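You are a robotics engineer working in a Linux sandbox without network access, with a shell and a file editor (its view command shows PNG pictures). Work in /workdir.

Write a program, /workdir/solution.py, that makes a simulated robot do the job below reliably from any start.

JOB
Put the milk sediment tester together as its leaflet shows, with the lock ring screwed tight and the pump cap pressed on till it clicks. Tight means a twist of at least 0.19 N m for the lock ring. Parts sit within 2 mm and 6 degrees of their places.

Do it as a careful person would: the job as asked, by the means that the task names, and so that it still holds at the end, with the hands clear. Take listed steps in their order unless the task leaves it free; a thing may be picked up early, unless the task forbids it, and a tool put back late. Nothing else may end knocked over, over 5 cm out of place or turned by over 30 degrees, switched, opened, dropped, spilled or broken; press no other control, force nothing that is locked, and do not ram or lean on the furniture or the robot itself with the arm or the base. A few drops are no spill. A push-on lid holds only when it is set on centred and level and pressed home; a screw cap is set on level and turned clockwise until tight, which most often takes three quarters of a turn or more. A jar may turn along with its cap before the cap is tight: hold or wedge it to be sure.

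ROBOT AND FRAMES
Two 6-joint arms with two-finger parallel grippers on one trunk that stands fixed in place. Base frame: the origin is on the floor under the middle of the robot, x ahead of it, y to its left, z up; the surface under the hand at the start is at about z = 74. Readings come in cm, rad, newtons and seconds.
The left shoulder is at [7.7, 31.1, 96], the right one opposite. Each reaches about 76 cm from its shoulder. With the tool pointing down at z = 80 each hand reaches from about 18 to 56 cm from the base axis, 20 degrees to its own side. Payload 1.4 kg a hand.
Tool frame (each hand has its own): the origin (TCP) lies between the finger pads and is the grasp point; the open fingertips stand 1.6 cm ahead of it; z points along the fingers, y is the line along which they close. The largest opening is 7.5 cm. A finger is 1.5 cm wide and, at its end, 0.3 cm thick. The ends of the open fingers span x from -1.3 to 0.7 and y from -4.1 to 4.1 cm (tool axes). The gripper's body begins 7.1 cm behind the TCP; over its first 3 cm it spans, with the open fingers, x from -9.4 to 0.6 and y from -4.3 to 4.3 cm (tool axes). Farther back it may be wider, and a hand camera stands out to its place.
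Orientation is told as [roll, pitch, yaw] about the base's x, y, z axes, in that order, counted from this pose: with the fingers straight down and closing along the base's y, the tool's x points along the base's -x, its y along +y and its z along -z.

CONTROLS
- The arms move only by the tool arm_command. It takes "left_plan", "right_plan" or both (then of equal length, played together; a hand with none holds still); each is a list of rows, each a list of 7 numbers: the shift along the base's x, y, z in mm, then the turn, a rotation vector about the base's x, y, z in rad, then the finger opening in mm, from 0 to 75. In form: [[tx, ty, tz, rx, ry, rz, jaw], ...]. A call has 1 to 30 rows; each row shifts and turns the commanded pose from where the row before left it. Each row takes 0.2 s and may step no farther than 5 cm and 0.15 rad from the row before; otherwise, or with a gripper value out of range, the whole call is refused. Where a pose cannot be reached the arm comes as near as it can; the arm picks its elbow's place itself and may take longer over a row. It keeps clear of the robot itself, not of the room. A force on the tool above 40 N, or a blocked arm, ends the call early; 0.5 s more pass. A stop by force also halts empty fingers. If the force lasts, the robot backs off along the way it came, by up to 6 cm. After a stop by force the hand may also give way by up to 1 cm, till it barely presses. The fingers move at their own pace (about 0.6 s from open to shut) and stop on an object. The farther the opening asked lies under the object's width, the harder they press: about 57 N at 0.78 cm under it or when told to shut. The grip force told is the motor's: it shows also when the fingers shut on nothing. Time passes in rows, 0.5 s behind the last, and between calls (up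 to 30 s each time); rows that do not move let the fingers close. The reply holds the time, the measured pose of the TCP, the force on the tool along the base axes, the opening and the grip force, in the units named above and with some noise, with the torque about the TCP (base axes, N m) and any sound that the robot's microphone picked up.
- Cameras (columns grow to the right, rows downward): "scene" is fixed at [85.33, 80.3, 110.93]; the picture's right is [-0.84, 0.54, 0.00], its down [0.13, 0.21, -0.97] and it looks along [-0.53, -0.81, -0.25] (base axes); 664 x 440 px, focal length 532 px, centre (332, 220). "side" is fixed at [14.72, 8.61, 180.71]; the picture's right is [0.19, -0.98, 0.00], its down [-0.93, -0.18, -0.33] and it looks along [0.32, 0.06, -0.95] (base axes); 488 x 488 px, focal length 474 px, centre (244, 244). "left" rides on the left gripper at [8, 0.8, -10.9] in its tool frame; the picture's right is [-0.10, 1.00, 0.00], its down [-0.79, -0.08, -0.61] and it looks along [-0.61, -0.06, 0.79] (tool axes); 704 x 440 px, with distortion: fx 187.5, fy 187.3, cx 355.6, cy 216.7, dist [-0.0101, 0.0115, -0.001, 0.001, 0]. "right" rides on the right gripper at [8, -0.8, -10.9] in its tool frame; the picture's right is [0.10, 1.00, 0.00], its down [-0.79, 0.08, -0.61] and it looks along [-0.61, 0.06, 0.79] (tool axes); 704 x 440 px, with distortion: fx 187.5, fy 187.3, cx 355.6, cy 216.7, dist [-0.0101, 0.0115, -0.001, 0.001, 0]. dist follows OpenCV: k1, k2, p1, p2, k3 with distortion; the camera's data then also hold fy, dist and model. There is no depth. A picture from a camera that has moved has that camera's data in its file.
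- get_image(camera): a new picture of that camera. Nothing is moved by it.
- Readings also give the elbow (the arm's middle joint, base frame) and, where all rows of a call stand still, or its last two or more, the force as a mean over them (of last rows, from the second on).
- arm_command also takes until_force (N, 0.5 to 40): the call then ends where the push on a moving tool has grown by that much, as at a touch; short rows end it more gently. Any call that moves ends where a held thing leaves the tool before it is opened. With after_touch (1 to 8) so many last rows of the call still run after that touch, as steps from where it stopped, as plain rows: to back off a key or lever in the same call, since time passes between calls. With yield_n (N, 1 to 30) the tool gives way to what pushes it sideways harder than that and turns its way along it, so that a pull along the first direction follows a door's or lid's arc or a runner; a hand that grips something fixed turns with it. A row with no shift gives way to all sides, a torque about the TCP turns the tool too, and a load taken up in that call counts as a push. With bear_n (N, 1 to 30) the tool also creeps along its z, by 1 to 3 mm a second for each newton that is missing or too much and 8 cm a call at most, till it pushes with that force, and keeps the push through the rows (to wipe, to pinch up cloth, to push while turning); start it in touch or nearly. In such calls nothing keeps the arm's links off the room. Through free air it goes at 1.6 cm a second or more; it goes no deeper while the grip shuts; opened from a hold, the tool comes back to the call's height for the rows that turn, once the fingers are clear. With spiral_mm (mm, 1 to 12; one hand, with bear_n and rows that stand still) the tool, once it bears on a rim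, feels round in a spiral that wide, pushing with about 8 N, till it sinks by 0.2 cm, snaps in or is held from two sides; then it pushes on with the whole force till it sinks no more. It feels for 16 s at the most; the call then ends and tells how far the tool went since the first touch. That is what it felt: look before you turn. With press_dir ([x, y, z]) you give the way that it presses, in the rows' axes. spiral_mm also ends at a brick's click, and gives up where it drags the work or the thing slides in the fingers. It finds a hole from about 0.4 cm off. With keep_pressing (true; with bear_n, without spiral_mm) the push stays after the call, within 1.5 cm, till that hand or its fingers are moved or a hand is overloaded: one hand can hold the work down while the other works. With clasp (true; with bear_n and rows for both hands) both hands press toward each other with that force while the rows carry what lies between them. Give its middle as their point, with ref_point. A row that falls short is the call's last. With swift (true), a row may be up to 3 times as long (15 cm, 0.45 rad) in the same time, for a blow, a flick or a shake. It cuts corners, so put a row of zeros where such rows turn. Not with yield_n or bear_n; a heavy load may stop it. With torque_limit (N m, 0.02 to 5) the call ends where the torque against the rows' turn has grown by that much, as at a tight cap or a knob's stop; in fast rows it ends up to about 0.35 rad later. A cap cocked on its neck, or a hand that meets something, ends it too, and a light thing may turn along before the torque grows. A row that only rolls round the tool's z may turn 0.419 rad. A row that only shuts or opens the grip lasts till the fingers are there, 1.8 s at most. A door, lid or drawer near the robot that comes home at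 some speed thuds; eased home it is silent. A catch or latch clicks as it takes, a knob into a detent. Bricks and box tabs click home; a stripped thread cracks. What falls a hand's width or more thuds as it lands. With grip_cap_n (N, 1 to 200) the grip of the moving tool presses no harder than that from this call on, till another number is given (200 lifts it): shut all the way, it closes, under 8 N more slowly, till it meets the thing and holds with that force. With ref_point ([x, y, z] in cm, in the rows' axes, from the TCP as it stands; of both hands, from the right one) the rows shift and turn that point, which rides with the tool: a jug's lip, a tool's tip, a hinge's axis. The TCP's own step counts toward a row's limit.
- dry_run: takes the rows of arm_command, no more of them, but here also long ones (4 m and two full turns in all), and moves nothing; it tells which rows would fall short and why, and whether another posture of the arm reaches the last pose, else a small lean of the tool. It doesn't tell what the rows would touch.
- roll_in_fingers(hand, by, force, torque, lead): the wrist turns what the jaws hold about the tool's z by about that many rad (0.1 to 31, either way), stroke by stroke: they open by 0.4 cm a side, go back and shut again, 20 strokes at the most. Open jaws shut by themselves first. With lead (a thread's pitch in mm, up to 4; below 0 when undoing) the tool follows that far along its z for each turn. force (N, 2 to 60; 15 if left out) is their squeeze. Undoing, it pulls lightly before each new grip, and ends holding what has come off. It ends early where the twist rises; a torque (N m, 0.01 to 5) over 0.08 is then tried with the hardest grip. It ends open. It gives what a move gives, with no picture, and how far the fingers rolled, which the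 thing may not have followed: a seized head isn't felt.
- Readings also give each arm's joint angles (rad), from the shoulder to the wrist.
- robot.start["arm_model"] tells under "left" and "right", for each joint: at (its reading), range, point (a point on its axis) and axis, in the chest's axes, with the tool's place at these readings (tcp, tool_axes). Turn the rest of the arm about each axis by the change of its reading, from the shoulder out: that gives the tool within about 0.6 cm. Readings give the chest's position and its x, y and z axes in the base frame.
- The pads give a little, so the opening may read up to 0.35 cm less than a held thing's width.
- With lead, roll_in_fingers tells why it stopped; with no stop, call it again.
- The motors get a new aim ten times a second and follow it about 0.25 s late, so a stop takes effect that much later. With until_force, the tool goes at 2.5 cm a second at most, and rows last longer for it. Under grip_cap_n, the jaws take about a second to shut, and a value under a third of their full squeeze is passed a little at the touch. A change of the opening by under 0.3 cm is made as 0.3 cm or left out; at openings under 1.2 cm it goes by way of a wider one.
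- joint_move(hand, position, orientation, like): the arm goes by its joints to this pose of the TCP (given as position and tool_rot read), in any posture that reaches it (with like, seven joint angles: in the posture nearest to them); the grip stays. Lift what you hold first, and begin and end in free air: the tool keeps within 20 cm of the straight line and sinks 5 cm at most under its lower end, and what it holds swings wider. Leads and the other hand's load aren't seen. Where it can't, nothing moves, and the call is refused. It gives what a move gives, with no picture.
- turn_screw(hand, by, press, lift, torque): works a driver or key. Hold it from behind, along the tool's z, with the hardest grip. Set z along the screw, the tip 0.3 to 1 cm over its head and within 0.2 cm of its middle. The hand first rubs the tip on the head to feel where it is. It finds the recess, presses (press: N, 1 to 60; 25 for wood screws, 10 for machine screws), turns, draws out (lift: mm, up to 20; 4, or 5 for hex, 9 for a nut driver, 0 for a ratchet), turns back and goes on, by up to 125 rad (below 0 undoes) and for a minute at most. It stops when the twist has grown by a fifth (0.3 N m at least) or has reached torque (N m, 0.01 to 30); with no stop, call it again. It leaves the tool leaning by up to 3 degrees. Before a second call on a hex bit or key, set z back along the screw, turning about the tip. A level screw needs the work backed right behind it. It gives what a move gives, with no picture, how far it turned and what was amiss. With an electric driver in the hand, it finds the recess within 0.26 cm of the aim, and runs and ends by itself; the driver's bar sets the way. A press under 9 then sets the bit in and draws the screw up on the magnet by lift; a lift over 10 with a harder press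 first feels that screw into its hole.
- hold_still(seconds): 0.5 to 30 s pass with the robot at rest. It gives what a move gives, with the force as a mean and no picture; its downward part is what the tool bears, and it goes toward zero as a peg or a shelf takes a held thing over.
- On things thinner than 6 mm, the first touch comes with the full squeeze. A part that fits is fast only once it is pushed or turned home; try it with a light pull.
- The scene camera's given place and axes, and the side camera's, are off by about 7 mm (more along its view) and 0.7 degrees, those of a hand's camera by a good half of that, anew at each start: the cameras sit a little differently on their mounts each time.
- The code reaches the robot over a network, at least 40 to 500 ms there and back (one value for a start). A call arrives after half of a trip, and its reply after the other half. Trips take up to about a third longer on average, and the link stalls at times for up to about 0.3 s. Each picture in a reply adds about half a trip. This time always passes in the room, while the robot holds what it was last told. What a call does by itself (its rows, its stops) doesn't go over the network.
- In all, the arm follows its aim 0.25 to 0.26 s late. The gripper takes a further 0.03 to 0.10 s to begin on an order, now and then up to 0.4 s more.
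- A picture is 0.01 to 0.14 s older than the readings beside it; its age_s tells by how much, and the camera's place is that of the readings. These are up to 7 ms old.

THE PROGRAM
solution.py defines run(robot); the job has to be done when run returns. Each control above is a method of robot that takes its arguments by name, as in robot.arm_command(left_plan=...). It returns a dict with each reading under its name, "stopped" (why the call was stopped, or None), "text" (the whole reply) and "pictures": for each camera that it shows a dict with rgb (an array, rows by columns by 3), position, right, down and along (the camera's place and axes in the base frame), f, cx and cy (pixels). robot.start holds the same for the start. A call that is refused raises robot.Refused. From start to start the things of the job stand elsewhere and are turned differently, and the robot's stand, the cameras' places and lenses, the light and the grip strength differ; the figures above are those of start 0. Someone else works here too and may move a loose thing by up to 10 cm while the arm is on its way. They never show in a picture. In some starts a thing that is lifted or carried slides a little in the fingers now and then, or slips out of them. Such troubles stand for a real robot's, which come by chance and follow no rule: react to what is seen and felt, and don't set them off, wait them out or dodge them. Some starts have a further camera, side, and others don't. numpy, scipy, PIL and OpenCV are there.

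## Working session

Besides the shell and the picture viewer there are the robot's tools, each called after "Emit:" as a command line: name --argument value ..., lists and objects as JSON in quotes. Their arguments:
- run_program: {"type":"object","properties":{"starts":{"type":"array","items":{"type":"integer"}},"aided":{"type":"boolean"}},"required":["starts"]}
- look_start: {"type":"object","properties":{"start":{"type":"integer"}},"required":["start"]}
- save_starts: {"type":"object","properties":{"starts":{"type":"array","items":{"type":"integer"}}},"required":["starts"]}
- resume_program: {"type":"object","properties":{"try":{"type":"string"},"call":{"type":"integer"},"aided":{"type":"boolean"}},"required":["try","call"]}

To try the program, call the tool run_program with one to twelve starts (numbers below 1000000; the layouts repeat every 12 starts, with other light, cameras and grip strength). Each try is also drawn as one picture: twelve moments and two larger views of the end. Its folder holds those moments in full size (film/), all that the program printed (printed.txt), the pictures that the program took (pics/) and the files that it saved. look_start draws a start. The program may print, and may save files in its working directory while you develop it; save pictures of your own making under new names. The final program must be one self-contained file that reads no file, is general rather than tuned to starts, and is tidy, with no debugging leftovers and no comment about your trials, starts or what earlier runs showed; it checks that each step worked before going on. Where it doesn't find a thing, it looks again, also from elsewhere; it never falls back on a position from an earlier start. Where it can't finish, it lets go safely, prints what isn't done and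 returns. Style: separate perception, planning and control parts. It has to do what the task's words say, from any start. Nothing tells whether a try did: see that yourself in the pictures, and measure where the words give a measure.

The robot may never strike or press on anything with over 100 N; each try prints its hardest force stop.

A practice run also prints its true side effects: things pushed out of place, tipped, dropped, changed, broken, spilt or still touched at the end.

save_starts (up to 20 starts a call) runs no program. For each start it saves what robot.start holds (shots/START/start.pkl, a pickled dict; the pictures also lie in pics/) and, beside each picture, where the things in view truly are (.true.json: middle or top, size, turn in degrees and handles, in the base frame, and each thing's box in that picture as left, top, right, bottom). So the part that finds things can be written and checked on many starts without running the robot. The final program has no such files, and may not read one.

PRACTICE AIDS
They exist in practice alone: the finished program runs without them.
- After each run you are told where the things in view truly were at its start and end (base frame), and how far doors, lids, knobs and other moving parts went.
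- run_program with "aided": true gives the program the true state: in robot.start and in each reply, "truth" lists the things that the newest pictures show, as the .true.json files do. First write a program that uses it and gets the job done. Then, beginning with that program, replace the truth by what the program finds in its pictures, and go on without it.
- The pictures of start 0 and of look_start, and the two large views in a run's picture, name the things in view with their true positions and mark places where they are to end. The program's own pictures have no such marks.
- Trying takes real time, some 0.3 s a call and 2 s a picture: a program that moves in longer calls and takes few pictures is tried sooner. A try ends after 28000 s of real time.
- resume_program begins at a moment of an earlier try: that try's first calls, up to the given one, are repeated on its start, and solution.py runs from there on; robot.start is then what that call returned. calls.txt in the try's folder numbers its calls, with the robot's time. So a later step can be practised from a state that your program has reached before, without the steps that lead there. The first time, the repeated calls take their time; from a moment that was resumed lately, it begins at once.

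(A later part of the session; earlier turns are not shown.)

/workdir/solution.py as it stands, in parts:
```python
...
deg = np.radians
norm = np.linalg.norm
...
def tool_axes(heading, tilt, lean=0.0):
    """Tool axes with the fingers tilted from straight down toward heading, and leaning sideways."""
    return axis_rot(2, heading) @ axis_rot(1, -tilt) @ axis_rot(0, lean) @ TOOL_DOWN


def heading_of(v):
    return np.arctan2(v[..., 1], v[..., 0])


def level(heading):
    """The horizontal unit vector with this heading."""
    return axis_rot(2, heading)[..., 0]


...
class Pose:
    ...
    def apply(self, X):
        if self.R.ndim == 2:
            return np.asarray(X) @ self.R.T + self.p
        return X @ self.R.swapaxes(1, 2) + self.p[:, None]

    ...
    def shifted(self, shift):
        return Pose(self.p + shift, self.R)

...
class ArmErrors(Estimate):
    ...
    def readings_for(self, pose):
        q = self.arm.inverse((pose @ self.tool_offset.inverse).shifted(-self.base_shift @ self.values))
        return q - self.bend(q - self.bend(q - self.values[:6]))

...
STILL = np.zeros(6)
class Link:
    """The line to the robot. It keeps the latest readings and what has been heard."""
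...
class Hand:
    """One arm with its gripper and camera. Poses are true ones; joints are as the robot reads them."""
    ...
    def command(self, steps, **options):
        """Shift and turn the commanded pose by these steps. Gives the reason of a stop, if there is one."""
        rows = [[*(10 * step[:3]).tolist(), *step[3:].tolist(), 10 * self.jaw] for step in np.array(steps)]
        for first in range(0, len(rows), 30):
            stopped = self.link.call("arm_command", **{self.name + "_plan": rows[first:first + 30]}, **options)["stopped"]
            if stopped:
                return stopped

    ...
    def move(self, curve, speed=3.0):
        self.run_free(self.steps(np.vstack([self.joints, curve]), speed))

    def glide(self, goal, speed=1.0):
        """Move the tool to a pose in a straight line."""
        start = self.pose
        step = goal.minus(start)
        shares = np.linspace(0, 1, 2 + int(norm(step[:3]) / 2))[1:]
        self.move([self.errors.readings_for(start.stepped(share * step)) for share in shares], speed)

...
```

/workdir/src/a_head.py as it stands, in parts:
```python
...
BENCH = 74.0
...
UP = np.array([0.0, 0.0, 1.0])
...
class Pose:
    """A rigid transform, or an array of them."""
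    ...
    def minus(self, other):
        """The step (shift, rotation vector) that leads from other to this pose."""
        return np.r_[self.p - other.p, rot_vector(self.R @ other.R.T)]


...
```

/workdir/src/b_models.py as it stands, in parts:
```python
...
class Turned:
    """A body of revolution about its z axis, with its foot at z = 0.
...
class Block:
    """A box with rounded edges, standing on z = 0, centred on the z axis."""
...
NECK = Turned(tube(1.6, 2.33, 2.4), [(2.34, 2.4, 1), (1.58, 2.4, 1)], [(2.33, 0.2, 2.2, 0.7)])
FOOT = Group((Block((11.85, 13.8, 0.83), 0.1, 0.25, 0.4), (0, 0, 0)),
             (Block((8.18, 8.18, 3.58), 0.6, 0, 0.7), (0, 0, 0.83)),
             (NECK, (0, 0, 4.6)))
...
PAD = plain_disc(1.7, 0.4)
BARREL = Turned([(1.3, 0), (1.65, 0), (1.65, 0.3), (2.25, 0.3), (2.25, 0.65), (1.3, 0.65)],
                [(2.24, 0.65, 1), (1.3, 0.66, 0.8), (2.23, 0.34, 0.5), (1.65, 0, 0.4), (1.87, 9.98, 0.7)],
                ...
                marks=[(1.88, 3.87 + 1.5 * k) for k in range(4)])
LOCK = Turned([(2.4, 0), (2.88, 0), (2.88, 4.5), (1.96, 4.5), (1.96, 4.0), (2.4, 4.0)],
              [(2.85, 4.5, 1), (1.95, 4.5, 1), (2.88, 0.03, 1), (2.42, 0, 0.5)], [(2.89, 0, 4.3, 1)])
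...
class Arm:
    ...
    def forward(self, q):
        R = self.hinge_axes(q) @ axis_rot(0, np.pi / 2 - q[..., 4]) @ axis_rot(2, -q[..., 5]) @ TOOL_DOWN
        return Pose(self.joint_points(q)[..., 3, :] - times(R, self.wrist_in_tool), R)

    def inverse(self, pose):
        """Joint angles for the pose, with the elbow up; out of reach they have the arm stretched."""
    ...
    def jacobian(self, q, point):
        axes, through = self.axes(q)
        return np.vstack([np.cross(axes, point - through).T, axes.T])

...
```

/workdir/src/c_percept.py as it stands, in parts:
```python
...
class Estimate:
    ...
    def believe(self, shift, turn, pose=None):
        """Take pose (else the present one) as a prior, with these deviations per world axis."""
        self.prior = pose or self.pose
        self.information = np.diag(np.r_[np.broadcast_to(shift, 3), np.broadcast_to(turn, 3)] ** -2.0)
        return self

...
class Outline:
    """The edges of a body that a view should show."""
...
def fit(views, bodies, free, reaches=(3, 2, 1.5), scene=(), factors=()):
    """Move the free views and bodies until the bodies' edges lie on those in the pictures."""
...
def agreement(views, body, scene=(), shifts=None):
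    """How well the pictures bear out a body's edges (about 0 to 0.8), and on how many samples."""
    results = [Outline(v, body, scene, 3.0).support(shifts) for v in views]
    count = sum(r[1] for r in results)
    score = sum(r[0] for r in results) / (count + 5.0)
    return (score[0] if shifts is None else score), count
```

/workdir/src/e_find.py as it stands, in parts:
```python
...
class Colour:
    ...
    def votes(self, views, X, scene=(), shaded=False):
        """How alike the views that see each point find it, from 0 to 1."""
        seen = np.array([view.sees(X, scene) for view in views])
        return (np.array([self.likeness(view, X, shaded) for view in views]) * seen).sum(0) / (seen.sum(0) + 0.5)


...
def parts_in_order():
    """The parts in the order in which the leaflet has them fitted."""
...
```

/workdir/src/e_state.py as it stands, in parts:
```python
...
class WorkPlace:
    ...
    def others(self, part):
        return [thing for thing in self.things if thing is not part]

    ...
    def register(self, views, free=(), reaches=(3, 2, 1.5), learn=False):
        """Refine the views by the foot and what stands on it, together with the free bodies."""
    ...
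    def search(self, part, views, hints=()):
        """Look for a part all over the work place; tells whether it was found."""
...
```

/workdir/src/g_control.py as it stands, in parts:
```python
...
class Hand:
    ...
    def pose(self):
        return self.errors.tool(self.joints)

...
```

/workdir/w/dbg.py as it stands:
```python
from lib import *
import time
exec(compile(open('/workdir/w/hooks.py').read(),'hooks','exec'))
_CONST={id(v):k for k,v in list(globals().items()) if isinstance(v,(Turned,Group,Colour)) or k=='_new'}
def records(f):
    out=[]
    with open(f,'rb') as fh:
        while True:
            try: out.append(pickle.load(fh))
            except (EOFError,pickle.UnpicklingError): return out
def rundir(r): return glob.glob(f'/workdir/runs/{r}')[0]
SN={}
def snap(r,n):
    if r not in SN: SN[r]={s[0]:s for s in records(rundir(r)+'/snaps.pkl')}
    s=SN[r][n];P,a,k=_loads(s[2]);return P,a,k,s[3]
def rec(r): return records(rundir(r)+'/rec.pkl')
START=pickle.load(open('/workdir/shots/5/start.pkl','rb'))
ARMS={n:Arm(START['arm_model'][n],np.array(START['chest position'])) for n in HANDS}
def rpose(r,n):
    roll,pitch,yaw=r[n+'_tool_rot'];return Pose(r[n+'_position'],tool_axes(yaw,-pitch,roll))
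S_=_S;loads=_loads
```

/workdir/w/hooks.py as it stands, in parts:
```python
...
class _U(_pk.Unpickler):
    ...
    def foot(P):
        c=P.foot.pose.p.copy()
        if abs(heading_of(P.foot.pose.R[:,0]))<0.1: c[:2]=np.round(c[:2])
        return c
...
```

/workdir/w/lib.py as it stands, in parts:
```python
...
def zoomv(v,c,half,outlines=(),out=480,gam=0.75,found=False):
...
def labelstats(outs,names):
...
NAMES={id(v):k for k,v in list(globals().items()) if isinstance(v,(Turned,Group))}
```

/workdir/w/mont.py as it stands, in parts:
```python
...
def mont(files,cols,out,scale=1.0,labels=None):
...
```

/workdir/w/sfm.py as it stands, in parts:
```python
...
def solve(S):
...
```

View /workdir/w/a.png

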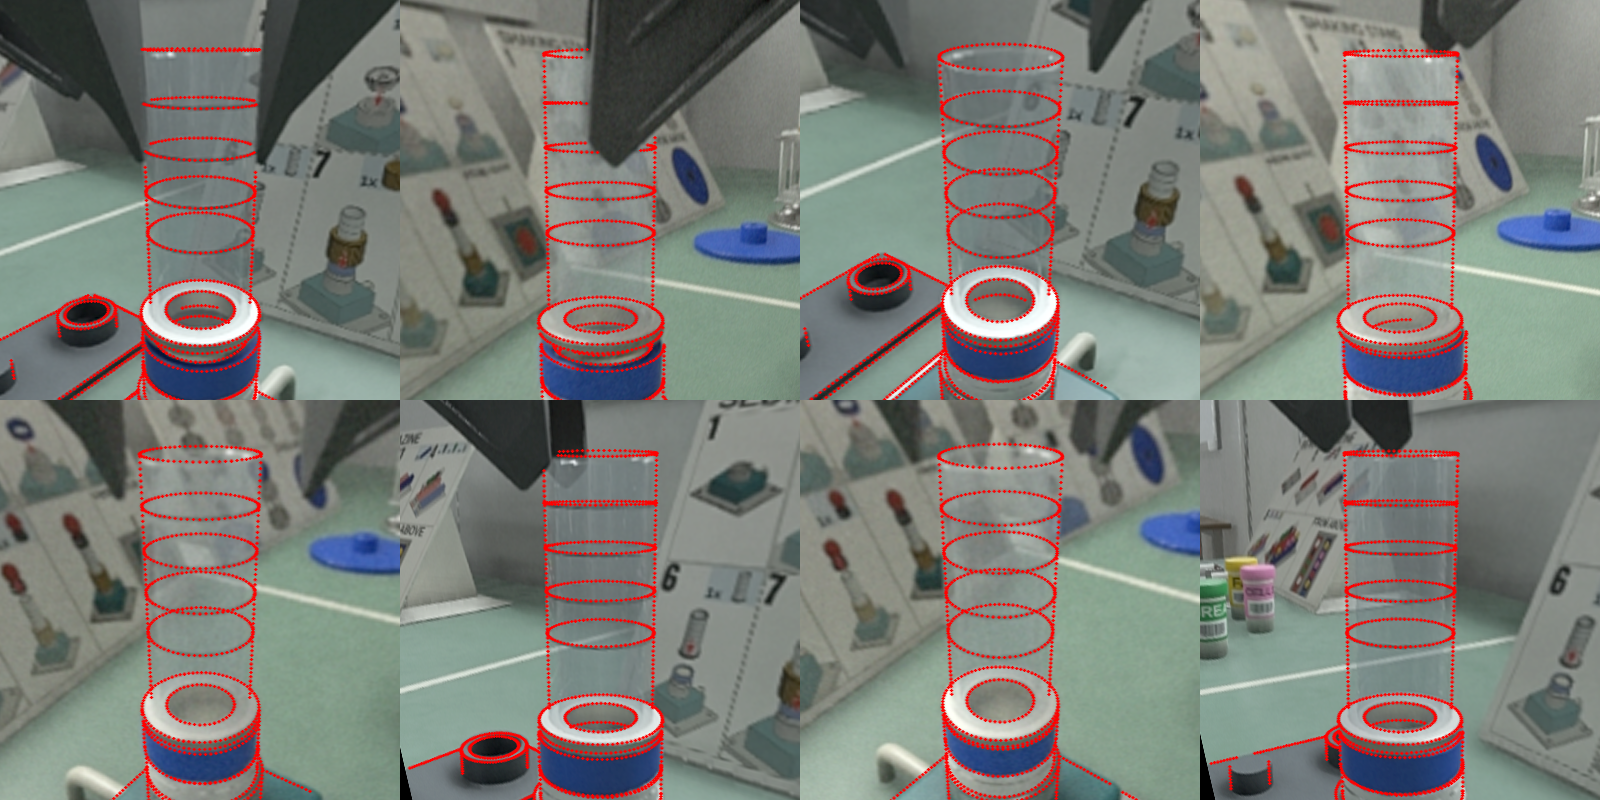

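```bash
cd /workdir/w; export OMP_NUM_THREADS=1 OPENBLAS_NUM_THREADS=1; cat > t26.py <<'E'
from dbg import *
ims=[];outs=[]
for n in (62,64,73,81,90):
    P,a,k,T=snap('026_start5',n);name=SN['026_start5'][n][1];part,views=a[:2]
    r=getattr(P,name)(*a,**k);print(n,T[part.name])
    if n in (62,64,73):
        for v in views: ims.append(zoomv(v,part.pose.p+UP*4.5,6,(),400))
        for v in views: ims.append(zoomv(v,part.pose.p+UP*0.5,3,(),400))
    if n!=62:
        part.pose=Pose((*part.pose.p[:2],BENCH+9.1));part.believe((1,1,0.001),0.001)
        P.register(views,[part])
        for v in views:
            o=Outline(v,part,P.things);o.search(3);outs.append(o)
            for b in P.stack+[P.foot]: 
                o=Outline(v,b,P.things)
                if len(o.points)>3: o.search(2);outs.append(o)
labelstats(outs,NAMES)
mont(ims,4,'a.png')
E
python3 t26.py
```

```text
62 {'name': 'tester barrel', 'centre': [52.1, -9.9, 88.6], 'size': [4.5, 4.5, 10.0], 'yaw': -104.0, 'tilt': 0, 'foot_top_z': [83.6, 93.6]}
64 {'name': 'tester barrel', 'centre': [52.2, -9.9, 88.1], 'size': [4.5, 4.5, 10.0], 'yaw': -103.0, 'tilt': 0, 'foot_top_z': [83.1, 93.1]}
73 {'name': 'tester barrel', 'centre': [52.1, -10.0, 88.1], 'size': [4.5, 4.5, 10.0], 'yaw': -119.0, 'tilt': 0, 'foot_top_z': [83.1, 93.1]}
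81 {'name': 'tester barrel', 'centre': [52.0, -9.9, 88.1], 'size': [4.5, 4.5, 10.0], 'yaw': -128.0, 'tilt': 0, 'foot_top_z': [83.1, 93.1]}
90 {'name': 'tester barrel', 'centre': [51.8, -9.8, 88.1], 'size': [4.5, 4.5, 10.0], 'yaw': -143.0, 'tilt': 0, 'foot_top_z': [83.1, 93.1]}
('BARREL', 0) 653 dr,dz mm [-0.04  0.34] mad px 0.54 trust 0.91
('BARREL', 1) 377 dr,dz mm [0.12 0.45] mad px 0.55 trust 0.92
('BARREL', 2) 268 dr,dz mm [-0.1  -0.38] mad px 0.60 trust 0.90
('BARREL', 4) 517 dr,dz mm [-0.28 -0.09] mad px 0.54 trust 0.77
('BARREL', 20) 546 dr,dz mm [0.01 0.12] mad px 0.34 trust 0.72
('BARREL', 21) 546 dr,dz mm [0.02 0.09] mad px 0.36 trust 0.71
('BARREL', 22) 546 dr,dz mm [0.04 0.13] mad px 0.31 trust 0.68
('BARREL', 23) 546 dr,dz mm [-0.13  0.05] mad px 0.47 trust 0.74
('BARREL', 40) 32 dr,dz mm [-0.14 -0.  ] mad px 0.93 trust 0.96
('BARREL', 41) 830 dr,dz mm [0.02 0.  ] mad px 0.62 trust 0.64
('FOOT', 0) 89 dr,dz mm [-0.31  0.11] mad px 0.17 trust 0.86
('FOOT', 1) 154 dr,dz mm [ 0.14 -0.28] mad px 0.13 trust 0.98
('FOOT', 3) 57 dr,dz mm [ 0.09 -0.13] mad px 0.12 trust 0.94
('FOOT', 4) 56 dr,dz mm [-0.25  0.03] mad px 2.12 trust 0.55
('FOOT', 6) 76 dr,dz mm [ 0.1  -0.12] mad px 0.15 trust 1.00
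('FOOT', 7) 67 dr,dz mm [-0.01 -0.01] mad px 1.10 trust 0.89
('FOOT', 100) 131 dr,dz mm [ 0.4  -0.27] mad px 0.54 trust 0.84
('FOOT', 101) 177 dr,dz mm [-0.11 -0.37] mad px 0.33 trust 0.83
('FOOT', 102) 125 dr,dz mm [ 0.07 -0.  ] mad px 0.62 trust 0.97
('FOOT', 103) 51 dr,dz mm [ 0.51 -0.31] mad px 0.18 trust 0.99
('FOOT', 104) 37 dr,dz mm [ 0.02 -0.01] mad px 0.40 trust 0.33
('FOOT', 200) 357 dr,dz mm [ 0.04 -0.  ] mad px 0.67 trust 0.88
('FOOT', 240) 176 dr,dz mm [-0.04 -0.  ] mad px 0.75 trust 0.79
('INSERT', 0) 244 dr,dz mm [-0.25 -0.3 ] mad px 0.32 trust 0.96
('INSERT', 2) 320 dr,dz mm [0.04 0.03] mad px 0.42 trust 0.91
('INSERT', 40) 80 dr,dz mm [-0.  0.] mad px 0.66 trust 0.90
('PAD', 0) 31 dr,dz mm [-0.02 -0.19] mad px 0.57 trust 0.48
('SEAL', 0) 225 dr,dz mm [0.09 0.17] mad px 0.55 trust 0.86
('SEAL', 2) 307 dr,dz mm [-0.19 -0.4 ] mad px 0.36 trust 0.95
('SEAL', 40) 102 dr,dz mm [-0.13 -0.  ] mad px 0.43 trust 0.84
```

View /workdir/w/a.png

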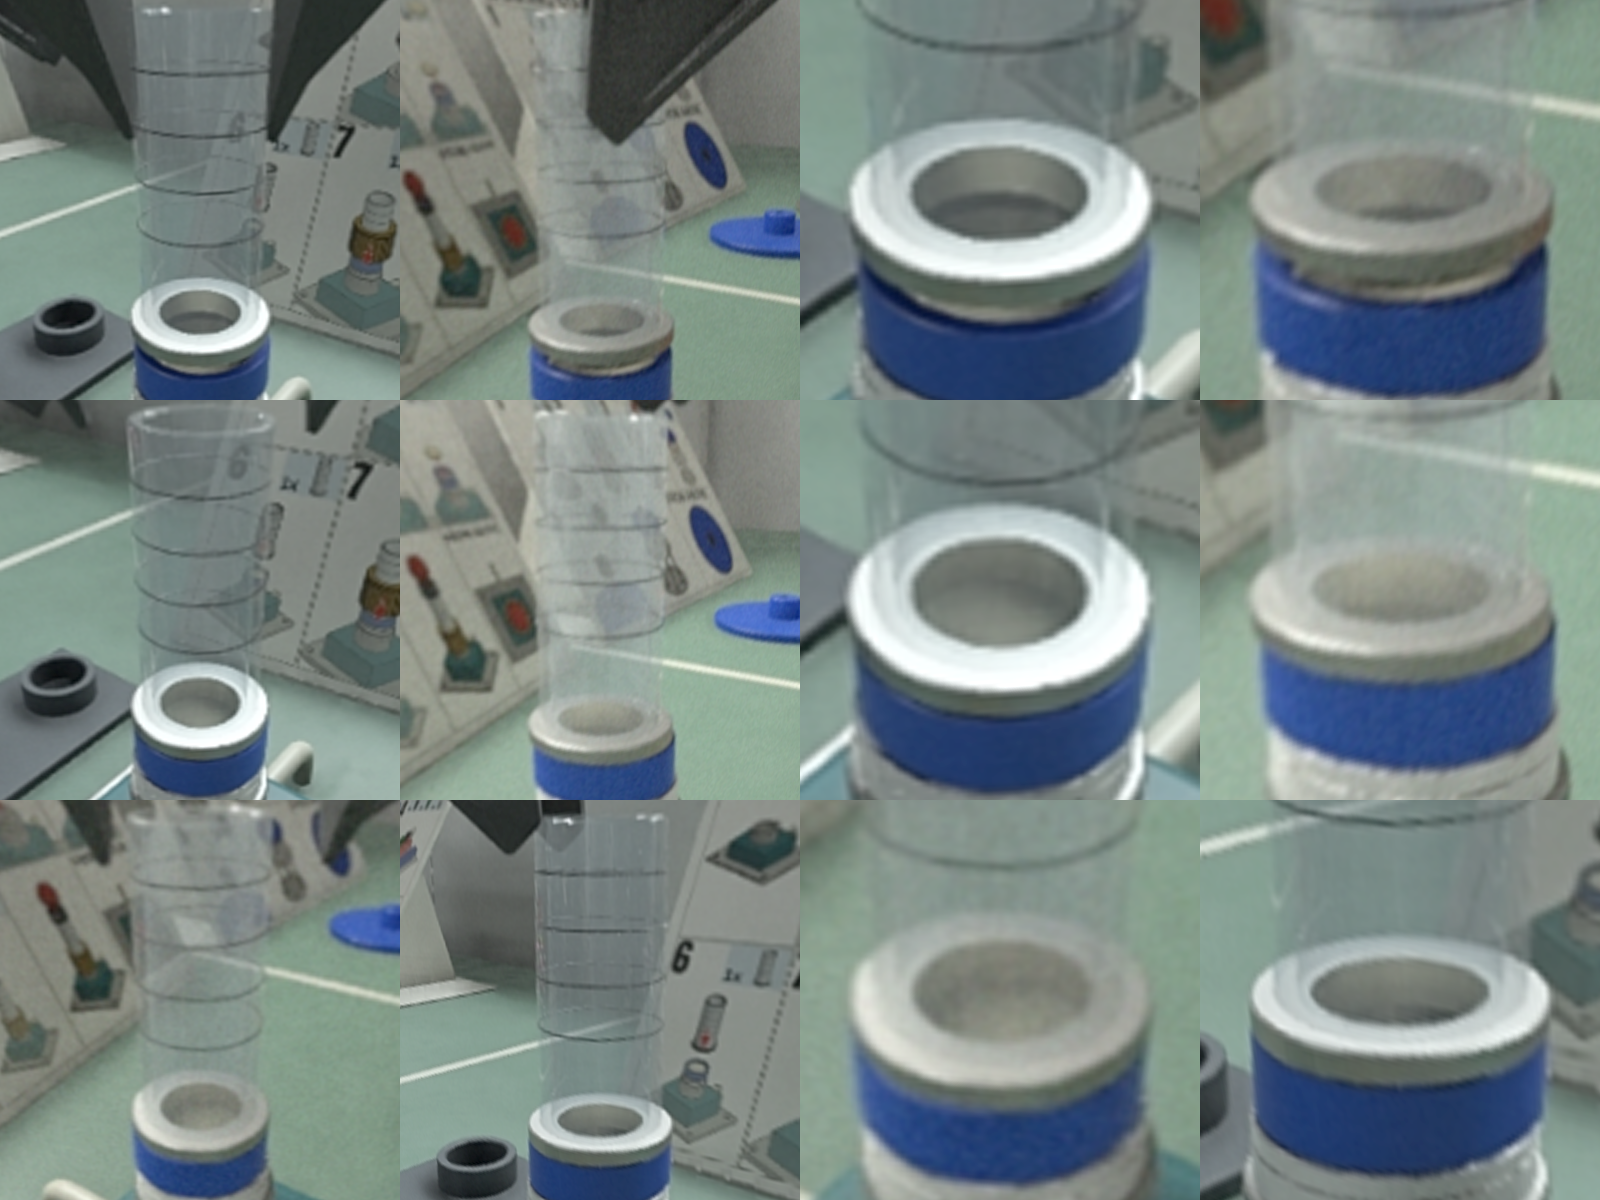

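```bash
cd /workdir/w; export OMP_NUM_THREADS=1 OPENBLAS_NUM_THREADS=1; python3 - <<'E'
import re
s=open('/workdir/src/b_models.py').read()
a=s.index('BARREL = Turned');b=s.index('LOCK = Turned')
s=s[:a]+'''BARREL = Turned([(1.3, 0), (1.65, 0), (1.65, 0.4), (2.25, 0.4), (2.25, 0.8), (1.3, 0.8)],
                [(2.23, 0.79, 1), (1.3, 0.8, 0.8), (2.24, 0.41, 0.7), (1.65, 0, 0.4), (1.85, 10, 0.7)],
                [(2.25, 0.4, 0.8, 1), (1.87, 1.0, 10, 0.6)],
                marks=[(1.88, 4 + 1.5 * k) for k in range(4)])
'''+s[b:]
open('/workdir/src/b_models.py','w').write(s)
E
cat > t26.py <<'E'
from dbg import *
outs=[]
for n in (64,73,81,90,99,108):
    P,a,k,T=snap('026_start5',n);name=SN['026_start5'][n][1];part,views=a[:2]
    if name!='inspect': continue
    r=getattr(P,name)(*a,**k);print(n,r,T[part.name]['centre'],part.middle,P.foot.pose.p)
    part.pose=Pose((*part.pose.p[:2],BENCH+9.1));part.believe((1,1,0.001),0.001)
    fit(views,[part],[part],(3,2),P.things)
    for v in views:
        o=Outline(v,part,P.things);o.search(3);outs.append(o)
        for b in P.stack+[P.foot]: 
            o=Outline(v,b,P.things)
            if len(o.points)>3: o.search(2);outs.append(o)
labelstats(outs,NAMES)
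E
python3 t26.py
```

```text
64 1.0933518487854512 [52.2, -9.9, 88.1] [52.24 -9.93 88.12] [ 51.95 -10.01  73.95]
73 1.1883867267514305 [52.1, -10.0, 88.1] [ 52.14 -10.01  88.14] [ 51.95 -10.01  73.95]
81 1.0678281134528955 [52.0, -9.9, 88.1] [52.02 -9.97 88.1 ] [ 51.95 -10.01  73.95]
90 1.2 [51.8, -9.8, 88.1] [51.87 -9.88 88.18] [ 51.95 -10.01  73.95]
('BARREL', 0) 648 dr,dz mm [-0.04  0.19] mad px 0.27 trust 0.92
('BARREL', 1) 376 dr,dz mm [0.15 0.3 ] mad px 0.22 trust 0.95
('BARREL', 2) 308 dr,dz mm [-0.01 -0.15] mad px 0.42 trust 0.90
('BARREL', 4) 513 dr,dz mm [0.07 0.09] mad px 0.69 trust 0.79
('BARREL', 20) 546 dr,dz mm [-0.02 -0.06] mad px 0.25 trust 0.72
('BARREL', 21) 546 dr,dz mm [-0.   -0.05] mad px 0.42 trust 0.72
('BARREL', 22) 546 dr,dz mm [-0.05 -0.03] mad px 0.34 trust 0.68
('BARREL', 23) 546 dr,dz mm [-0.11 -0.02] mad px 0.52 trust 0.75
('BARREL', 40) 32 dr,dz mm [-0.14  0.  ] mad px 0.82 trust 0.97
('BARREL', 41) 820 dr,dz mm [0.1 0. ] mad px 0.73 trust 0.65
('FOOT', 0) 90 dr,dz mm [-0.27  0.21] mad px 0.20 trust 0.87
('FOOT', 1) 153 dr,dz mm [ 0.16 -0.12] mad px 0.08 trust 0.97
('FOOT', 3) 57 dr,dz mm [0.37 0.01] mad px 0.31 trust 0.94
('FOOT', 4) 56 dr,dz mm [-0.31  0.04] mad px 1.54 trust 0.59
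('FOOT', 6) 74 dr,dz mm [ 0.47 -0.22] mad px 0.20 trust 1.00
('FOOT', 7) 66 dr,dz mm [-0.07 -0.01] mad px 1.02 trust 0.89
('FOOT', 100) 131 dr,dz mm [ 0.36 -0.23] mad px 0.50 trust 0.83
('FOOT', 101) 176 dr,dz mm [-0.03 -0.25] mad px 0.22 trust 0.83
('FOOT', 102) 125 dr,dz mm [-0.06  0.  ] mad px 0.93 trust 0.98
('FOOT', 103) 52 dr,dz mm [ 0.5  -0.17] mad px 0.52 trust 0.97
('FOOT', 104) 37 dr,dz mm [ 0.1  -0.03] mad px 0.70 trust 0.36
('FOOT', 200) 356 dr,dz mm [ 0.05 -0.02] mad px 0.47 trust 0.90
('FOOT', 240) 176 dr,dz mm [ 0. -0.] mad px 0.68 trust 0.79
('INSERT', 0) 242 dr,dz mm [-0.11  0.01] mad px 0.41 trust 0.97
('INSERT', 2) 320 dr,dz mm [0.21 0.32] mad px 0.41 trust 0.92
('INSERT', 40) 80 dr,dz mm [ 0.05 -0.  ] mad px 0.60 trust 0.90
('PAD', 0) 7 dr,dz mm [0.05 0.07] mad px 0.56 trust 0.35
('SEAL', 0) 258 dr,dz mm [0.15 0.28] mad px 0.74 trust 0.85
('SEAL', 2) 306 dr,dz mm [-0.1  -0.14] mad px 0.28 trust 0.96
('SEAL', 40) 111 dr,dz mm [-0.08  0.  ] mad px 0.43 trust 0.87
```

```bash
cd /workdir/w; export OMP_NUM_THREADS=1 OPENBLAS_NUM_THREADS=1; cat t21.py | head -30; cat > t27.py <<'E'
from dbg import *
R=rec(sys.argv[1]);h=sys.argv[2];a,b=int(sys.argv[3]),int(sys.argv[4]);arm=ARMS[h];last=None
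for n,name,k,r in R:
    if h+'_position' not in r: continue
    p=rpose(r,h);q=arm.inverse(p)
    if a<=n<=b and name=='arm_command' and h+'_plan' in k:
        rows=np.array(k[h+'_plan']);s=rows[:,:6].sum(0)
        J=arm.jacobian(q,p.p);dq=np.linalg.solve(J,s*[.1,.1,.1,1,1,1])
        d=p.minus(last[0])
        print(n,len(rows),'cmd',s[:3].round(1),np.degrees(s[3:]).round(1),'got',(d[:3]*10).round(1),'| dq cmd',np.degrees(dq).round(2),'got',np.degrees(q-last[1]).round(2))
    last=p,q
E
python3 t27.py 026_start3 right 120 175
```

```text
from dbg import *
R=rec(sys.argv[1]);n=sys.argv[2];arm=ARMS[n];cmd=None
lo,hi=map(int,sys.argv[3:5])
for i,name,k,r in R:
    if n+'_position' not in r: continue
    if cmd is None: cmd=rpose(r,n);qp=qc0=arm.inverse(cmd)
    rows=k.get(n+'_plan',[])
    for row in rows: cmd=cmd.stepped(np.array(row[:6])*np.repeat([.1,1],3))
    if r.get('stopped'): cmd=rpose(r,n)
    q=arm.inverse(rpose(r,n));qc=arm.inverse(cmd)
    if lo<=i<=hi: print(i,len(rows),'dc',np.degrees(qc-qc0),'dq',np.degrees(q-qp),'c-q',np.degrees(qc-q))
    qp,qc0=q,qc
122 3 cmd [-0.2 -0.2 -1.5] [0. 0. 0.] got [ 0.1 -0.3 -0.1] | dq cmd [-0.01 -0.01  0.37 -0.35 -0.01 -0.01] got [-0.02 -0.02  0.06 -0.05  0.05  0.08]
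123 3 cmd [ 0.1 -0.2 -1.5] [0. 0. 0.] got [-0.1 -0.1 -1.1] | dq cmd [-0.02  0.08  0.2  -0.28 -0.01 -0.02] got [-0.01  0.01  0.23 -0.24 -0.   -0.  ]
124 3 cmd [ 0.2 -0.1 -1.7] [0. 0. 0.] got [ 0.2  0.  -2.2] | dq cmd [-0.02  0.12  0.17 -0.29 -0.01 -0.02] got [-0.03  0.45 -0.41  0.22 -0.09 -0.05]
125 3 cmd [ 0.1 -0.2 -2.4] [0. 0. 0.] got [ 0.2  0.  -0.5] | dq cmd [-0.02  0.12  0.33 -0.44 -0.01 -0.02] got [-0.01  0.08 -0.04 -0.04 -0.   -0.01]
126 3 cmd [-0.1 -0.2 -2.5] [0. 0. 0.] got [0.4 0.2 0. ] | dq cmd [-0.02  0.09  0.42 -0.5  -0.01 -0.02] got [-0.01  0.02  0.01 -0.13 -0.05 -0.05]
127 3 cmd [-0.4 -0.3 -2.5] [0. 0. 0.] got [-0.4 -0.1 -0.5] | dq cmd [-0.02  0.    0.58 -0.58 -0.01 -0.01] got [ 0.01 -0.56  1.29 -1.15  0.02  0.01]
130 3 cmd [ 0.   0.  12.7] [0. 0. 0.] got [-1.9 -1.   0.9] | dq cmd [-0.   -0.66 -1.69  2.36 -0.   -0.  ] got [-0.01 -0.04 -0.33  0.96  0.01 -0.02]
133 3 cmd [1.1 0.6 3.2] [0. 0. 0.] got [1.6 0.5 6.3] | dq cmd [ 0.01  0.24 -1.18  0.93  0.    0.  ] got [-0.03  0.   -1.4   1.23 -0.05 -0.01]
134 3 cmd [ 0.3  0.2 -2.5] [0. 0. 0.] got [ 0.   0.  -0.1] | dq cmd [ 0.    0.23  0.15 -0.38  0.    0.  ] got [ 0.    0.    0.01 -0.02  0.    0.  ]
135 3 cmd [ 0.3  0.2 -2.4] [0. 0. 0.] got [ 0.1 -0.3 -0.8] | dq cmd [ 0.    0.23  0.13 -0.36  0.    0.  ] got [-0.03  0.16 -0.15  0.11  0.01 -0.04]
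136 3 cmd [ 0.4  0.2 -1.8] [0. 0. 0.] got [ 0.6  0.4 -2.2] | dq cmd [ 0.    0.21  0.01 -0.22  0.    0.  ] got [ 0.01  0.19  0.19 -0.49 -0.02  0.02]
139 3 cmd [-1.2  0.1  0.3] [0. 0. 0.] got [0.3 0.3 0.3] | dq cmd [ 0.06 -0.35  0.6  -0.25  0.03  0.05] got [ 0.04 -0.05  0.07 -0.16  0.12  0.05]
140 3 cmd [-1.1  0.  -0.3] [0. 0. 0.] got [-1.6 -0.3 -4. ] | dq cmd [ 0.05 -0.29  0.61 -0.33  0.03  0.05] got [ 0.03  0.12  0.57 -0.35 -0.01  0.04]
141 3 cmd [0.1 0.6 3.1] [0. 0. 0.] got [-0.5 -0.1  0.2] | dq cmd [ 0.05 -0.05 -0.62  0.66  0.03  0.05] got [ 0.03 -0.04 -0.01  0.16  0.06 -0.03]
142 3 cmd [0.5 0.8 2.9] [0. 0. 0.] got [0.8 1.2 4.9] | dq cmd [ 0.05  0.11 -0.86  0.74  0.03  0.05] got [ 0.05  0.03 -1.14  1.01 -0.08  0.01]
143 3 cmd [-0.5  0.3 -1.3] [0. 0. 0.] got [ 0.2 -0.2  0. ] | dq cmd [ 0.05 -0.04  0.37 -0.33  0.03  0.05] got [-0.03 -0.04  0.1  -0.12  0.01  0.03]
144 3 cmd [-0.6  0.3 -1.2] [0. 0. 0.] got [-1.6  0.5 -2.4] | dq cmd [ 0.05 -0.06  0.4  -0.35  0.03  0.05] got [ 0.1   0.02  0.45 -0.23 -0.02  0.06]
145 3 cmd [0.4 0.7 0.8] [0. 0. 0.] got [0.  0.  0.1] | dq cmd [ 0.05  0.16 -0.48  0.31  0.02  0.04] got [ 0.   -0.   -0.01  0.02  0.    0.  ]
148 3 cmd [0.2 0.9 1.1] [0. 0. 0.] got [-0.2  0.4  0.9] | dq cmd [ 0.08  0.11 -0.44  0.33  0.04  0.07] got [ 0.05 -0.05 -0.11  0.16  0.02  0.04]
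149 3 cmd [0.7 1.  0. ] [0. 0. 0.] got [2.4 1.5 5. ] | dq cmd [ 0.07  0.33 -0.61  0.28  0.03  0.06] got [ 0.04  0.03 -1.02  0.46  0.02  0.04]
150 3 cmd [-1.5 -0.  -4.2] [0. 0. 0.] got [-1.2  1.  -3.6] | dq cmd [ 0.06 -0.23  1.38 -1.16  0.03  0.06] got [ 0.15 -0.05  0.93 -0.9   0.08  0.13]
151 3 cmd [-0.4 -1.  -1.1] [0. 0. 0.] got [-0.3 -0.1 -2. ] | dq cmd [-0.08 -0.17  0.58 -0.4  -0.04 -0.07] got [ 0.   -0.    0.46 -0.46  0.    0.  ]
152 3 cmd [-0.1 -0.9  0.6] [0. 0. 0.] got [-1.1 -1.2 -2.2] | dq cmd [-0.09 -0.17  0.19 -0.   -0.04 -0.08] got [-0.06  0.04  0.32 -0.01  0.03  0.02]
153 3 cmd [ 1.1 -0.4  2.4] [0. 0. 0.] got [ 0.4 -0.3  1.7] | dq cmd [-0.09  0.14 -0.81  0.68 -0.04 -0.08] got [-0.05 -0.01 -0.37  0.39 -0.02 -0.04]
154 3 cmd [ 0.9 -0.4  1. ] [0. 0. 0.] got [0.7 0.3 2.1] | dq cmd [-0.08  0.15 -0.5   0.36 -0.04 -0.07] got [-0.01  0.   -0.45  0.33 -0.02  0.  ]
157 3 cmd [-0.1 -1.5 -0.2] [0. 0. 0.] got [ 0.4 -0.9 -0.1] | dq cmd [-0.14 -0.2   0.42 -0.2  -0.07 -0.13] got [-0.12  0.01 -0.    0.01 -0.09 -0.06]
158 3 cmd [ 0.4 -1.3 -0.5] [0. 0. 0.] got [ 0.5 -0.6  0. ] | dq cmd [-0.15 -0.01  0.14 -0.11 -0.08 -0.13] got [-0.05  0.04 -0.07  0.02  0.09 -0.04]
159 3 cmd [ 0.3 -1.3 -0.6] [0. 0. 0.] got [ 0.5 -2.  -0.8] | dq cmd [-0.15 -0.05  0.23 -0.15 -0.07 -0.13] got [-0.22  0.06  0.02  0.06 -0.09 -0.2 ]
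162 3 cmd [-0.8  0.6  0.3] [0. 0. 0.] got [-1.5 -1.1 -2.6] | dq cmd [ 0.1  -0.15  0.21 -0.07  0.05  0.09] got [-0.03 -0.23  0.97 -0.56  0.01 -0.05]
163 3 cmd [1.  1.4 2. ] [0. 0. 0.] got [0.2 0.6 1.2] | dq cmd [ 0.09  0.35 -1.13  0.76  0.05  0.08] got [ 0.05  0.07 -0.4   0.33  0.03  0.04]
164 3 cmd [0.7 1.2 1. ] [0. 0. 0.] got [1.5 1.4 3.5] | dq cmd [ 0.09  0.3  -0.79  0.48  0.05  0.08] got [ 0.04  0.12 -0.93  0.54 -0.08 -0.03]
165 3 cmd [-0.9  0.5 -1.9] [0. 0. 0.] got [0.  0.3 0. ] | dq cmd [ 0.09 -0.1   0.62 -0.53  0.05  0.08] got [ 0.03  0.04 -0.07  0.03  0.02  0.03]
166 3 cmd [-1.   0.5 -1.9] [0. 0. 0.] got [ 0.1  0.7 -0.2] | dq cmd [ 0.09 -0.13  0.68 -0.56  0.05  0.08] got [ 0.09 -0.1   0.28 -0.38  0.1   0.04]
167 3 cmd [-1.3  0.3 -1.7] [0. 0. 0.] got [-2.2  0.1 -5.2] | dq cmd [ 0.09 -0.22  0.81 -0.6   0.04  0.08] got [ 0.1  -0.01  1.11 -0.82  0.01  0.1 ]
168 3 cmd [0.3 0.9 2.6] [0. 0. 0.] got [0.5 0.8 3. ] | dq cmd [ 0.08  0.07 -0.74  0.66  0.04  0.07] got [ 0.05 -0.03 -0.59  0.51 -0.03  0.  ]
171 3 cmd [-0.4  0.  -1.5] [0. 0. 0.] got [-0.1 -0.1 -1.7] | dq cmd [ 0.02 -0.04  0.43 -0.39  0.01  0.02] got [-0.01  0.04  0.31 -0.35 -0.   -0.  ]
172 3 cmd [ 0.1  0.2 -1.8] [0. 0. 0.] got [-1.   0.6 -1.7] | dq cmd [ 0.02  0.14  0.17 -0.31  0.01  0.01] got [ 0.1   0.02  0.32 -0.24  0.04  0.12]
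173 3 cmd [ 0.8 -0.3 -2.3] [0. 0. 0.] got [ 0.3 -0.5 -0.1] | dq cmd [-0.06  0.31 -0.04 -0.26 -0.03 -0.05] got [-0.06  0.03 -0.03  0.01 -0.03 -0.06]
174 3 cmd [ 0.8 -0.2 -2.4] [0. 0. 0.] got [ 1.5 -0.4  0.1] | dq cmd [-0.06  0.3  -0.02 -0.28 -0.03 -0.05] got [-0.11  0.03  0.02 -0.33 -0.05 -0.06]
175 3 cmd [ 0.  -0.6 -2.4] [0. 0. 0.] got [ 0.   0.  -0.2] | dq cmd [-0.06  0.06  0.44 -0.49 -0.03 -0.05] got [ 0.    0.01  0.03 -0.04  0.    0.  ]
```

```bash
cd /workdir; python3 - <<'E'
s=open('/workdir/src/b_models.py').read()
s=s.replace("(Block((11.85, 13.8, 0.83), 0.1, 0.25, 0.4), (0, 0, 0))","(Block((11.87, 13.8, 0.8), 0.1, 0.25, 0.4), (0, 0, 0))").replace("(Block((8.18, 8.18, 3.58), 0.6, 0, 0.7), (0, 0, 0.83))","(Block((8.2, 8.2, 3.58), 0.6, 0, 0.7), (0, 0, 0.8))")
s=s.replace("[(2.23, 0.79, 1), (1.3, 0.8, 0.8), (2.24, 0.41, 0.7)","[(2.23, 0.8, 1), (1.31, 0.82, 0.8), (2.24, 0.4, 0.7)")
open('/workdir/src/b_models.py','w').write(s)
E
cat > w/x_funnel.py <<'E'
from scipy.optimize import lsq_linear
def run(robot):
    np.set_printoptions(precision=1,suppress=True,linewidth=200)
    link=Link(robot);h=Hand(link,'right');h.BACKLASH=np.zeros(6);rng=np.random.default_rng(0)
    def P(): return h.pose.apply((1.2,0,2.5))
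    def go(step): h.command([step,STILL,STILL])
    for base in (Pose((55,-5,93),tool_axes(deg(14),deg(30))),Pose((47,-12,95),tool_axes(deg(25),deg(58)))):
        h.move([h.errors.readings_for(base)])
        for strat in 'ABC':
            out=[]
            for trial in range(8):
                goal=base.shifted(rng.uniform(-.3,.3,3));g=goal.apply((1.2,0,2.5))
                h.glide(goal.shifted(rng.uniform(-.3,.3,3)+3*UP));h.glide(goal.shifted(1.2*UP))
                errs=[]
                if strat=='C':
                    side=0.6*level(heading_of(g-h.arm.base)+np.pi/2);z3=np.zeros(3)
                    for k in range(7):
                        e=g-P()
                        h.command([np.r_[s,z3] for s in (0.7*UP+side+e*(1 if k<2 else .6),0.7*UP,-side-0.6*UP,-0.5*UP,-0.3*UP)]+[STILL]*2)
                        errs.append(g-P())
                    for k in range(2):
                        go(np.r_[-0.12*UP,z3]);errs.append(g-P())
                else:
                    for k in range(14):
                        e=g-P()
                        d=np.r_[0.7*e[:2],-0.13,0,0,0]
                        if strat=='B':
                            q=h.joints;J=h.arm.jacobian(q+h.errors.values[:6],P()-h.errors.base_shift@h.errors.values)
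                            down=np.linalg.solve(J,[0,0,-1,0,0,0]);lo=np.full(6,-np.inf);hi=-lo
                            for j in (1,2,3):
                                if down[j]>0: lo[j]=0
                                else: hi[j]=0
                            W=np.array([1,1,.5,3,3,3]);dq=lsq_linear(J*W[:,None],d*W,(lo,hi)).x
                            d=h.arm.forward(q+dq).minus(h.arm.forward(q))
                        go(d);errs.append(g-P())
                        if errs[-1][2]>0.15: break
                errs=np.array(errs)*10;r=level(heading_of(g-h.arm.base));out.append(np.c_[errs@r,errs@np.cross(UP,r),errs[:,2]][-4:])
                if trial<2: print(strat,len(errs),'f',errs@r,'s',errs@np.cross(UP,r),'z',errs[:,2])
            o=np.array(out);print('##',strat,'rms f,s',np.sqrt((o[...,:2]**2).mean((0,1))).round(2).tolist(),'step rms',np.sqrt((np.diff(o,axis=1)[...,:2]**2).mean((0,1))).round(2).tolist(),'dz sd %.2f'%np.diff(o,axis=1)[:,1:,2].std(),'P<.7 %.2f'%(norm(o[...,:2],axis=2)<.7).mean())
E
cat src/*.py w/x_funnel.py > solution.py
```

```text
(no output)
```

Emit:
run_program --starts '[3]'

```text
start 3: the program ran to its end; ended at 945 s after 599 calls; force stops 0; side effects: none; picture: runs/027_start3/film.png
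truly, at the start (base frame, cm): drain insert middle [52.8, -18.9, 75.1], turned -74.0 degrees; sieve disc middle [54.4, 8.6, 76.7], turned -86.0 degrees; seal ring middle [55.0, 19.7, 74.7], turned -30.0 degrees; filter pad middle [49.1, 9.1, 76.4], turned -86.0 degrees; tester barrel middle [43.0, -13.4, 79.0], turned -11.0 degrees; lock ring middle [42.9, -33.4, 76.2], turned 9.0 degrees; pump cap middle [62.0, -24.2, 76.4], turned -130.0 degrees; test sample middle [44.0, 46.0, 78.0], turned -90.0 degrees; test sample middle [44.0, 38.5, 78.0], turned -90.0 degrees; test sample middle [44.0, 53.5, 78.0], turned -90.0 degrees; rubber stopper middle [42.8, -55.5, 75.9], turned -90.0 degrees; test sample middle [51.5, 46.0, 78.0], turned -90.0 degrees; test sample middle [51.5, 38.5, 78.0], turned -90.0 degrees; rubber stopper middle [42.8, -61.5, 75.9], turned -90.0 degrees; test sample middle [51.5, 53.5, 78.0], turned -90.0 degrees; rubber stopper middle [48.0, -55.5, 75.9], turned -90.0 degrees
truly, at the end (base frame, cm): drain insert middle [52.8, -18.9, 75.1], turned -74.0 degrees; sieve disc middle [54.4, 8.6, 76.7], turned -86.0 degrees; seal ring middle [55.0, 19.7, 74.7], turned -30.0 degrees; filter pad middle [49.1, 9.1, 76.4], turned -86.0 degrees; tester barrel middle [43.0, -13.4, 79.0], turned -11.0 degrees; lock ring middle [42.9, -33.4, 76.2], turned 9.0 degrees; pump cap middle [62.0, -24.2, 76.4], turned -130.0 degrees; test sample middle [44.0, 46.0, 78.0], turned -90.0 degrees; test sample middle [44.0, 38.5, 78.0], turned -90.0 degrees; test sample middle [44.0, 53.5, 78.0], turned -90.0 degrees; test sample middle [51.5, 46.0, 78.0], turned -90.0 degrees; test sample middle [51.5, 38.5, 78.0], turned -90.0 degrees; test sample middle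 [51.5, 53.5, 78.0], turned -90.0 degrees; test sample middle [59.0, 38.5, 78.0], turned -90.0 degrees; test sample middle [59.0, 53.5, 78.0], turned -90.0 degrees; leaflet middle [85.6, -10.0, 87.3], turned -102.0 degrees
5  0.5  0.1] z [-9.7 -9.8 -6.7 -6.7 -3.4 -1.9  0.1  2.7]
A 10 f [ 0.5  0.  -0.6  0.1  0.6  0.2  0.4  0.7 -0.   0.1] s [-0.6  0.2  0.1  0.6  0.3 -0.3  0.1 -0.1 -0.  -0.3] z [-8.2 -8.3 -8.5 -5.6 -4.1 -3.5 -1.2 -0.5 -1.   2. ]
## A rms f,s [0.63, 0.29] step rms [0.74, 0.28] dz sd 1.52 P<.7 0.62
B 8 f [ 1.5  0.7  0.1  0.2  1.2 -1.1 -1.1  0.7] s [-0.6 -0.2 -0.3 -0.3  0.3 -0.2 -0.  -0. ] z [-5.  -4.8 -2.5 -1.3  1.4 -1.9  1.4  5.3]
B 9 f [ 0.4 -0.2 -1.2 -0.  -0.5 -0.3  0.2 -0.4  0.1] s [-0.1  0.2  0.1  0.1  0.1  0.7 -0.6 -0.6 -0.5] z [-11.5 -11.9 -12.   -4.6  -3.7  -2.6  -0.5   0.7   1.6]
## B rms f,s [0.8, 0.33] step rms [1.3, 0.43] dz sd 2.27 P<.7 0.62
C 9 f [ 1.8 -1.7  0.   0.3  1.2 -0.6 -0.  -0.5 -0.8] s [-2.2 -0.6 -0.4 -0.7  0.2 -0.   0.2  0.2  0.2] z [ 4.8 -5.1  1.5  4.2 -1.  -2.4  1.8  1.8  3.1]
C 9 f [ 0.2  1.   0.6  0.1 -1.2 -0.1  0.5  0.5  0.2] s [-1.6 -0.8  0.4  0.1 -0.9 -0.6 -0.1 -0.2 -0.1] z [ 0.3  1.1 -2.  -0.1 -0.8  0.4  2.2  2.5  3.8]
## C rms f,s [0.79, 0.44] step rms [1.09, 0.36] dz sd 1.44 P<.7 0.47
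A 14 f [-0.3  0.5  0.1 -0.  -0.  -0.5 -0.1 -0.3  0.3  0.   0.4 -0.5  0.3  0.1] s [-0.4 -0.7 -0.3 -0.   0.4 -0.1 -0.2 -0.2 -0.   0.2  0.1  0.2 -0.1  0. ] z [-17.4 -16.1 -15.6 -14.6 -12.  -10.8  -9.4  -8.1  -7.2  -5.6  -4.6  -3.4  -1.3  -1. ]
A 14 f [-0.8  0.9  0.7 -0.1 -0.3  0.3 -0.4  0.1  1.2  0.5  0.  -0.5 -0.1  0.4] s [ 0.5 -0.1 -0.4  0.4 -0.1 -0.2 -0.6 -0.6 -0.5 -0.4  0.5  0.4  0.5  0.1] z [-17.9 -14.8 -14.3 -12.5 -12.4 -11.2  -9.7  -8.   -5.4  -4.3  -3.5  -3.1  -1.5   0.7]
## A rms f,s [0.52, 0.34] step rms [0.64, 0.38] dz sd 0.61 P<.7 0.75
B 14 f [-1.2 -0.8  0.9  0.7  0.2 -0.  -0.2 -0.6  0.2 -0.2  0.5  0.1 -0.6 -0.1] s [ 0.6  0.3 -0.9 -0.  -0.6 -0.1  0.4 -0.5 -0.5 -0.6  0.3  0.1  0.6  0.4] z [-18.3 -17.2 -14.1 -13.7 -11.2 -11.1 -10.8  -9.4  -7.8  -6.8  -5.4  -4.4  -2.9  -0.7]
B 14 f [ 0.1 -0.2 -0.5 -0.4 -0.7  0.   1.1 -0.3 -0.4 -0.5  0.5  0.2 -0.6 -0.6] s [-0.7 -0.7 -0.1  0.4  0.1  0.1  0.3 -0.1 -0.6  0.   0.2 -0.2  0.6  0.6] z [-17.1 -16.9 -15.4 -14.5 -13.1 -11.8  -9.8  -8.7  -7.8  -6.7  -5.   -4.2  -2.2  -1.1]
## B rms f,s [0.52, 0.37] step rms [0.57, 0.44] dz sd 0.41 P<.7 0.75
C 9 f [ 0.1 -1.6  0.3 -0.6  0.1 -0.7  1.   0.7  0.6] s [-0.6  0.9  0.  -0.1  0.1 -0.1  0.5  0.6  0.2] z [-0.2  0.3 -1.1  0.3  0.3 -1.1  1.7  2.9  4. ]
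C 9 f [ 1.3 -0.5  0.4  0.2 -0.5 -1.2  1.2  2.   0.8] s [ 0.1  0.2 -0.6  1.9 -0.1  0.3 -1.  -0.9 -1. ] z [-1.5  0.  -0.5  2.2 -1.4  0.2 -0.2  1.1  2.9]
## C rms f,s [0.87, 0.54] step rms [1.08, 0.52] dz sd 0.50 P<.7 0.47
```

```bash
cd /workdir/w; export OMP_NUM_THREADS=1 OPENBLAS_NUM_THREADS=1; sed -n '140,160p' ../runs/026_start3/printed.txt | cut -c1-170; cat > t25.py <<'E'
from dbg import *
# show snapshots: run n1 n2 ...   (each view plain and with overlay)
ims=[];half=float(os.environ.get('H',0));size=int(os.environ.get('S',300))
for n in map(int,sys.argv[2:]):
    P,a,k,T=snap(sys.argv[1],n);name=SN[sys.argv[1]][n][1];part,views=a[:2];refresh(P)
    r=getattr(P,name)(*a,**k);sc=P.others(part)
    t=T.get(part.name)
    if part.pose is None: part.pose=r[1]
    print(n,name,r if name!='search' else r[0],'edges %.2f n=%.0f'%agreement(views,part,sc),'colour %.2f'%part.colour.votes(views,part.pose.apply(part.probes),sc,True).mean(),t and (part.middle-t['centre'])*10,t and t['tilt'])
    for v in views[:2]:
        o=[Outline(v,b,P.things) for b in P.things]
        for oo in ((),o): ims.append(zoomv(v,part.middle,half or max(3.5,part.shape.height*.7),oo,size))
mont(ims,min(len(ims),4),'a.png')
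E
cat >> dbg.py <<'E'
import os
def refresh(P):
    fresh={p.name:p for p in parts_in_order()}
    for p in P.parts:
        for k in('grip','gates','clarity','core','probes','colour'): setattr(p,k,getattr(fresh[p.name],k))
E
python3 t25.py 026_start3 110 111 113 119 120
```

```text
[881 1138s] #121 track filter pad True 0.83  est-true [ 0.6  0.7 -0.8] tilt 0/0
[886 1145s] #122 track filter pad True 0.85  est-true [ 1.5  0.5 -1.2] tilt 0/0
[895 1156s] #123 track filter pad True 0.68  est-true [ 2.9  0.6 -1.2] tilt 0/0
[901 1164s] #124 track filter pad True 0.67  est-true [ 3.   0.3 -1.4] tilt 0/0
[903 1167s] shut right 4.47
filter pad: the fingers missed it
[917 1200s] #125 search filter pad 2 0.11 [ 67.61 -14.33  77.42] 
[926 1225s] #126 search filter pad 4 0.19 [ 70.6  -18.33  75.6 ] 
[934 1250s] #127 search filter pad 6 0.17 [ 60.95 -37.24  74.26] 
[942 1273s] #128 search filter pad 8 0.37 [46.69 27.01 74.39] 
[950 1298s] #129 search filter pad 10 0.19 [48.77 28.02 75.18] 
[958 1327s] #130 search filter pad 12 0.19 [48.77 28.02 75.18] 
[966 1354s] #131 search filter pad 14 0.18 [49.13 27.99 75.26] 
[974 1381s] #132 search filter pad 16 0.39 [35.2  -0.53 75.71] 
[982 1405s] #133 search filter pad 18 0.18 [49.14 27.99 75.25] 
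[990 1431s] #134 search filter pad 20 0.18 [49.14 27.99 75.25] 
filter pad: it was not found
[990 1431s] #135 search filter pad 20 0.18 [49.14 27.99 75.25] 
[998 1463s] #136 search filter pad 22 0.37 [38.33 27.26 74.38] 
[1006 1488s] #137 search filter pad 24 0.06 [67.94 26.8  74.97] 
[1014 1517s] #138 search filter pad 26 0.05 [61.37 25.93 73.7 ] 
110 track True edges 0.55 n=55 colour 0.67 [-1.08  0.58 -0.08] 0
111 track_held 0.402501313928037 edges 0.34 n=44 colour 0.66 [ 2.61  2.24 -0.91] 1
113 track_held 0.6871343320458716 edges 0.58 n=85 colour 0.67 [ 0.41  0.72 -0.91] 0
119 track_held 0.7120444460180605 edges 0.61 n=87 colour 0.66 [ 0.32  0.25 -0.49] 2
120 inspect 0.9789046607212971 edges 0.83 n=42 colour 0.72 [-0.45  0.62 -0.45] 0
```

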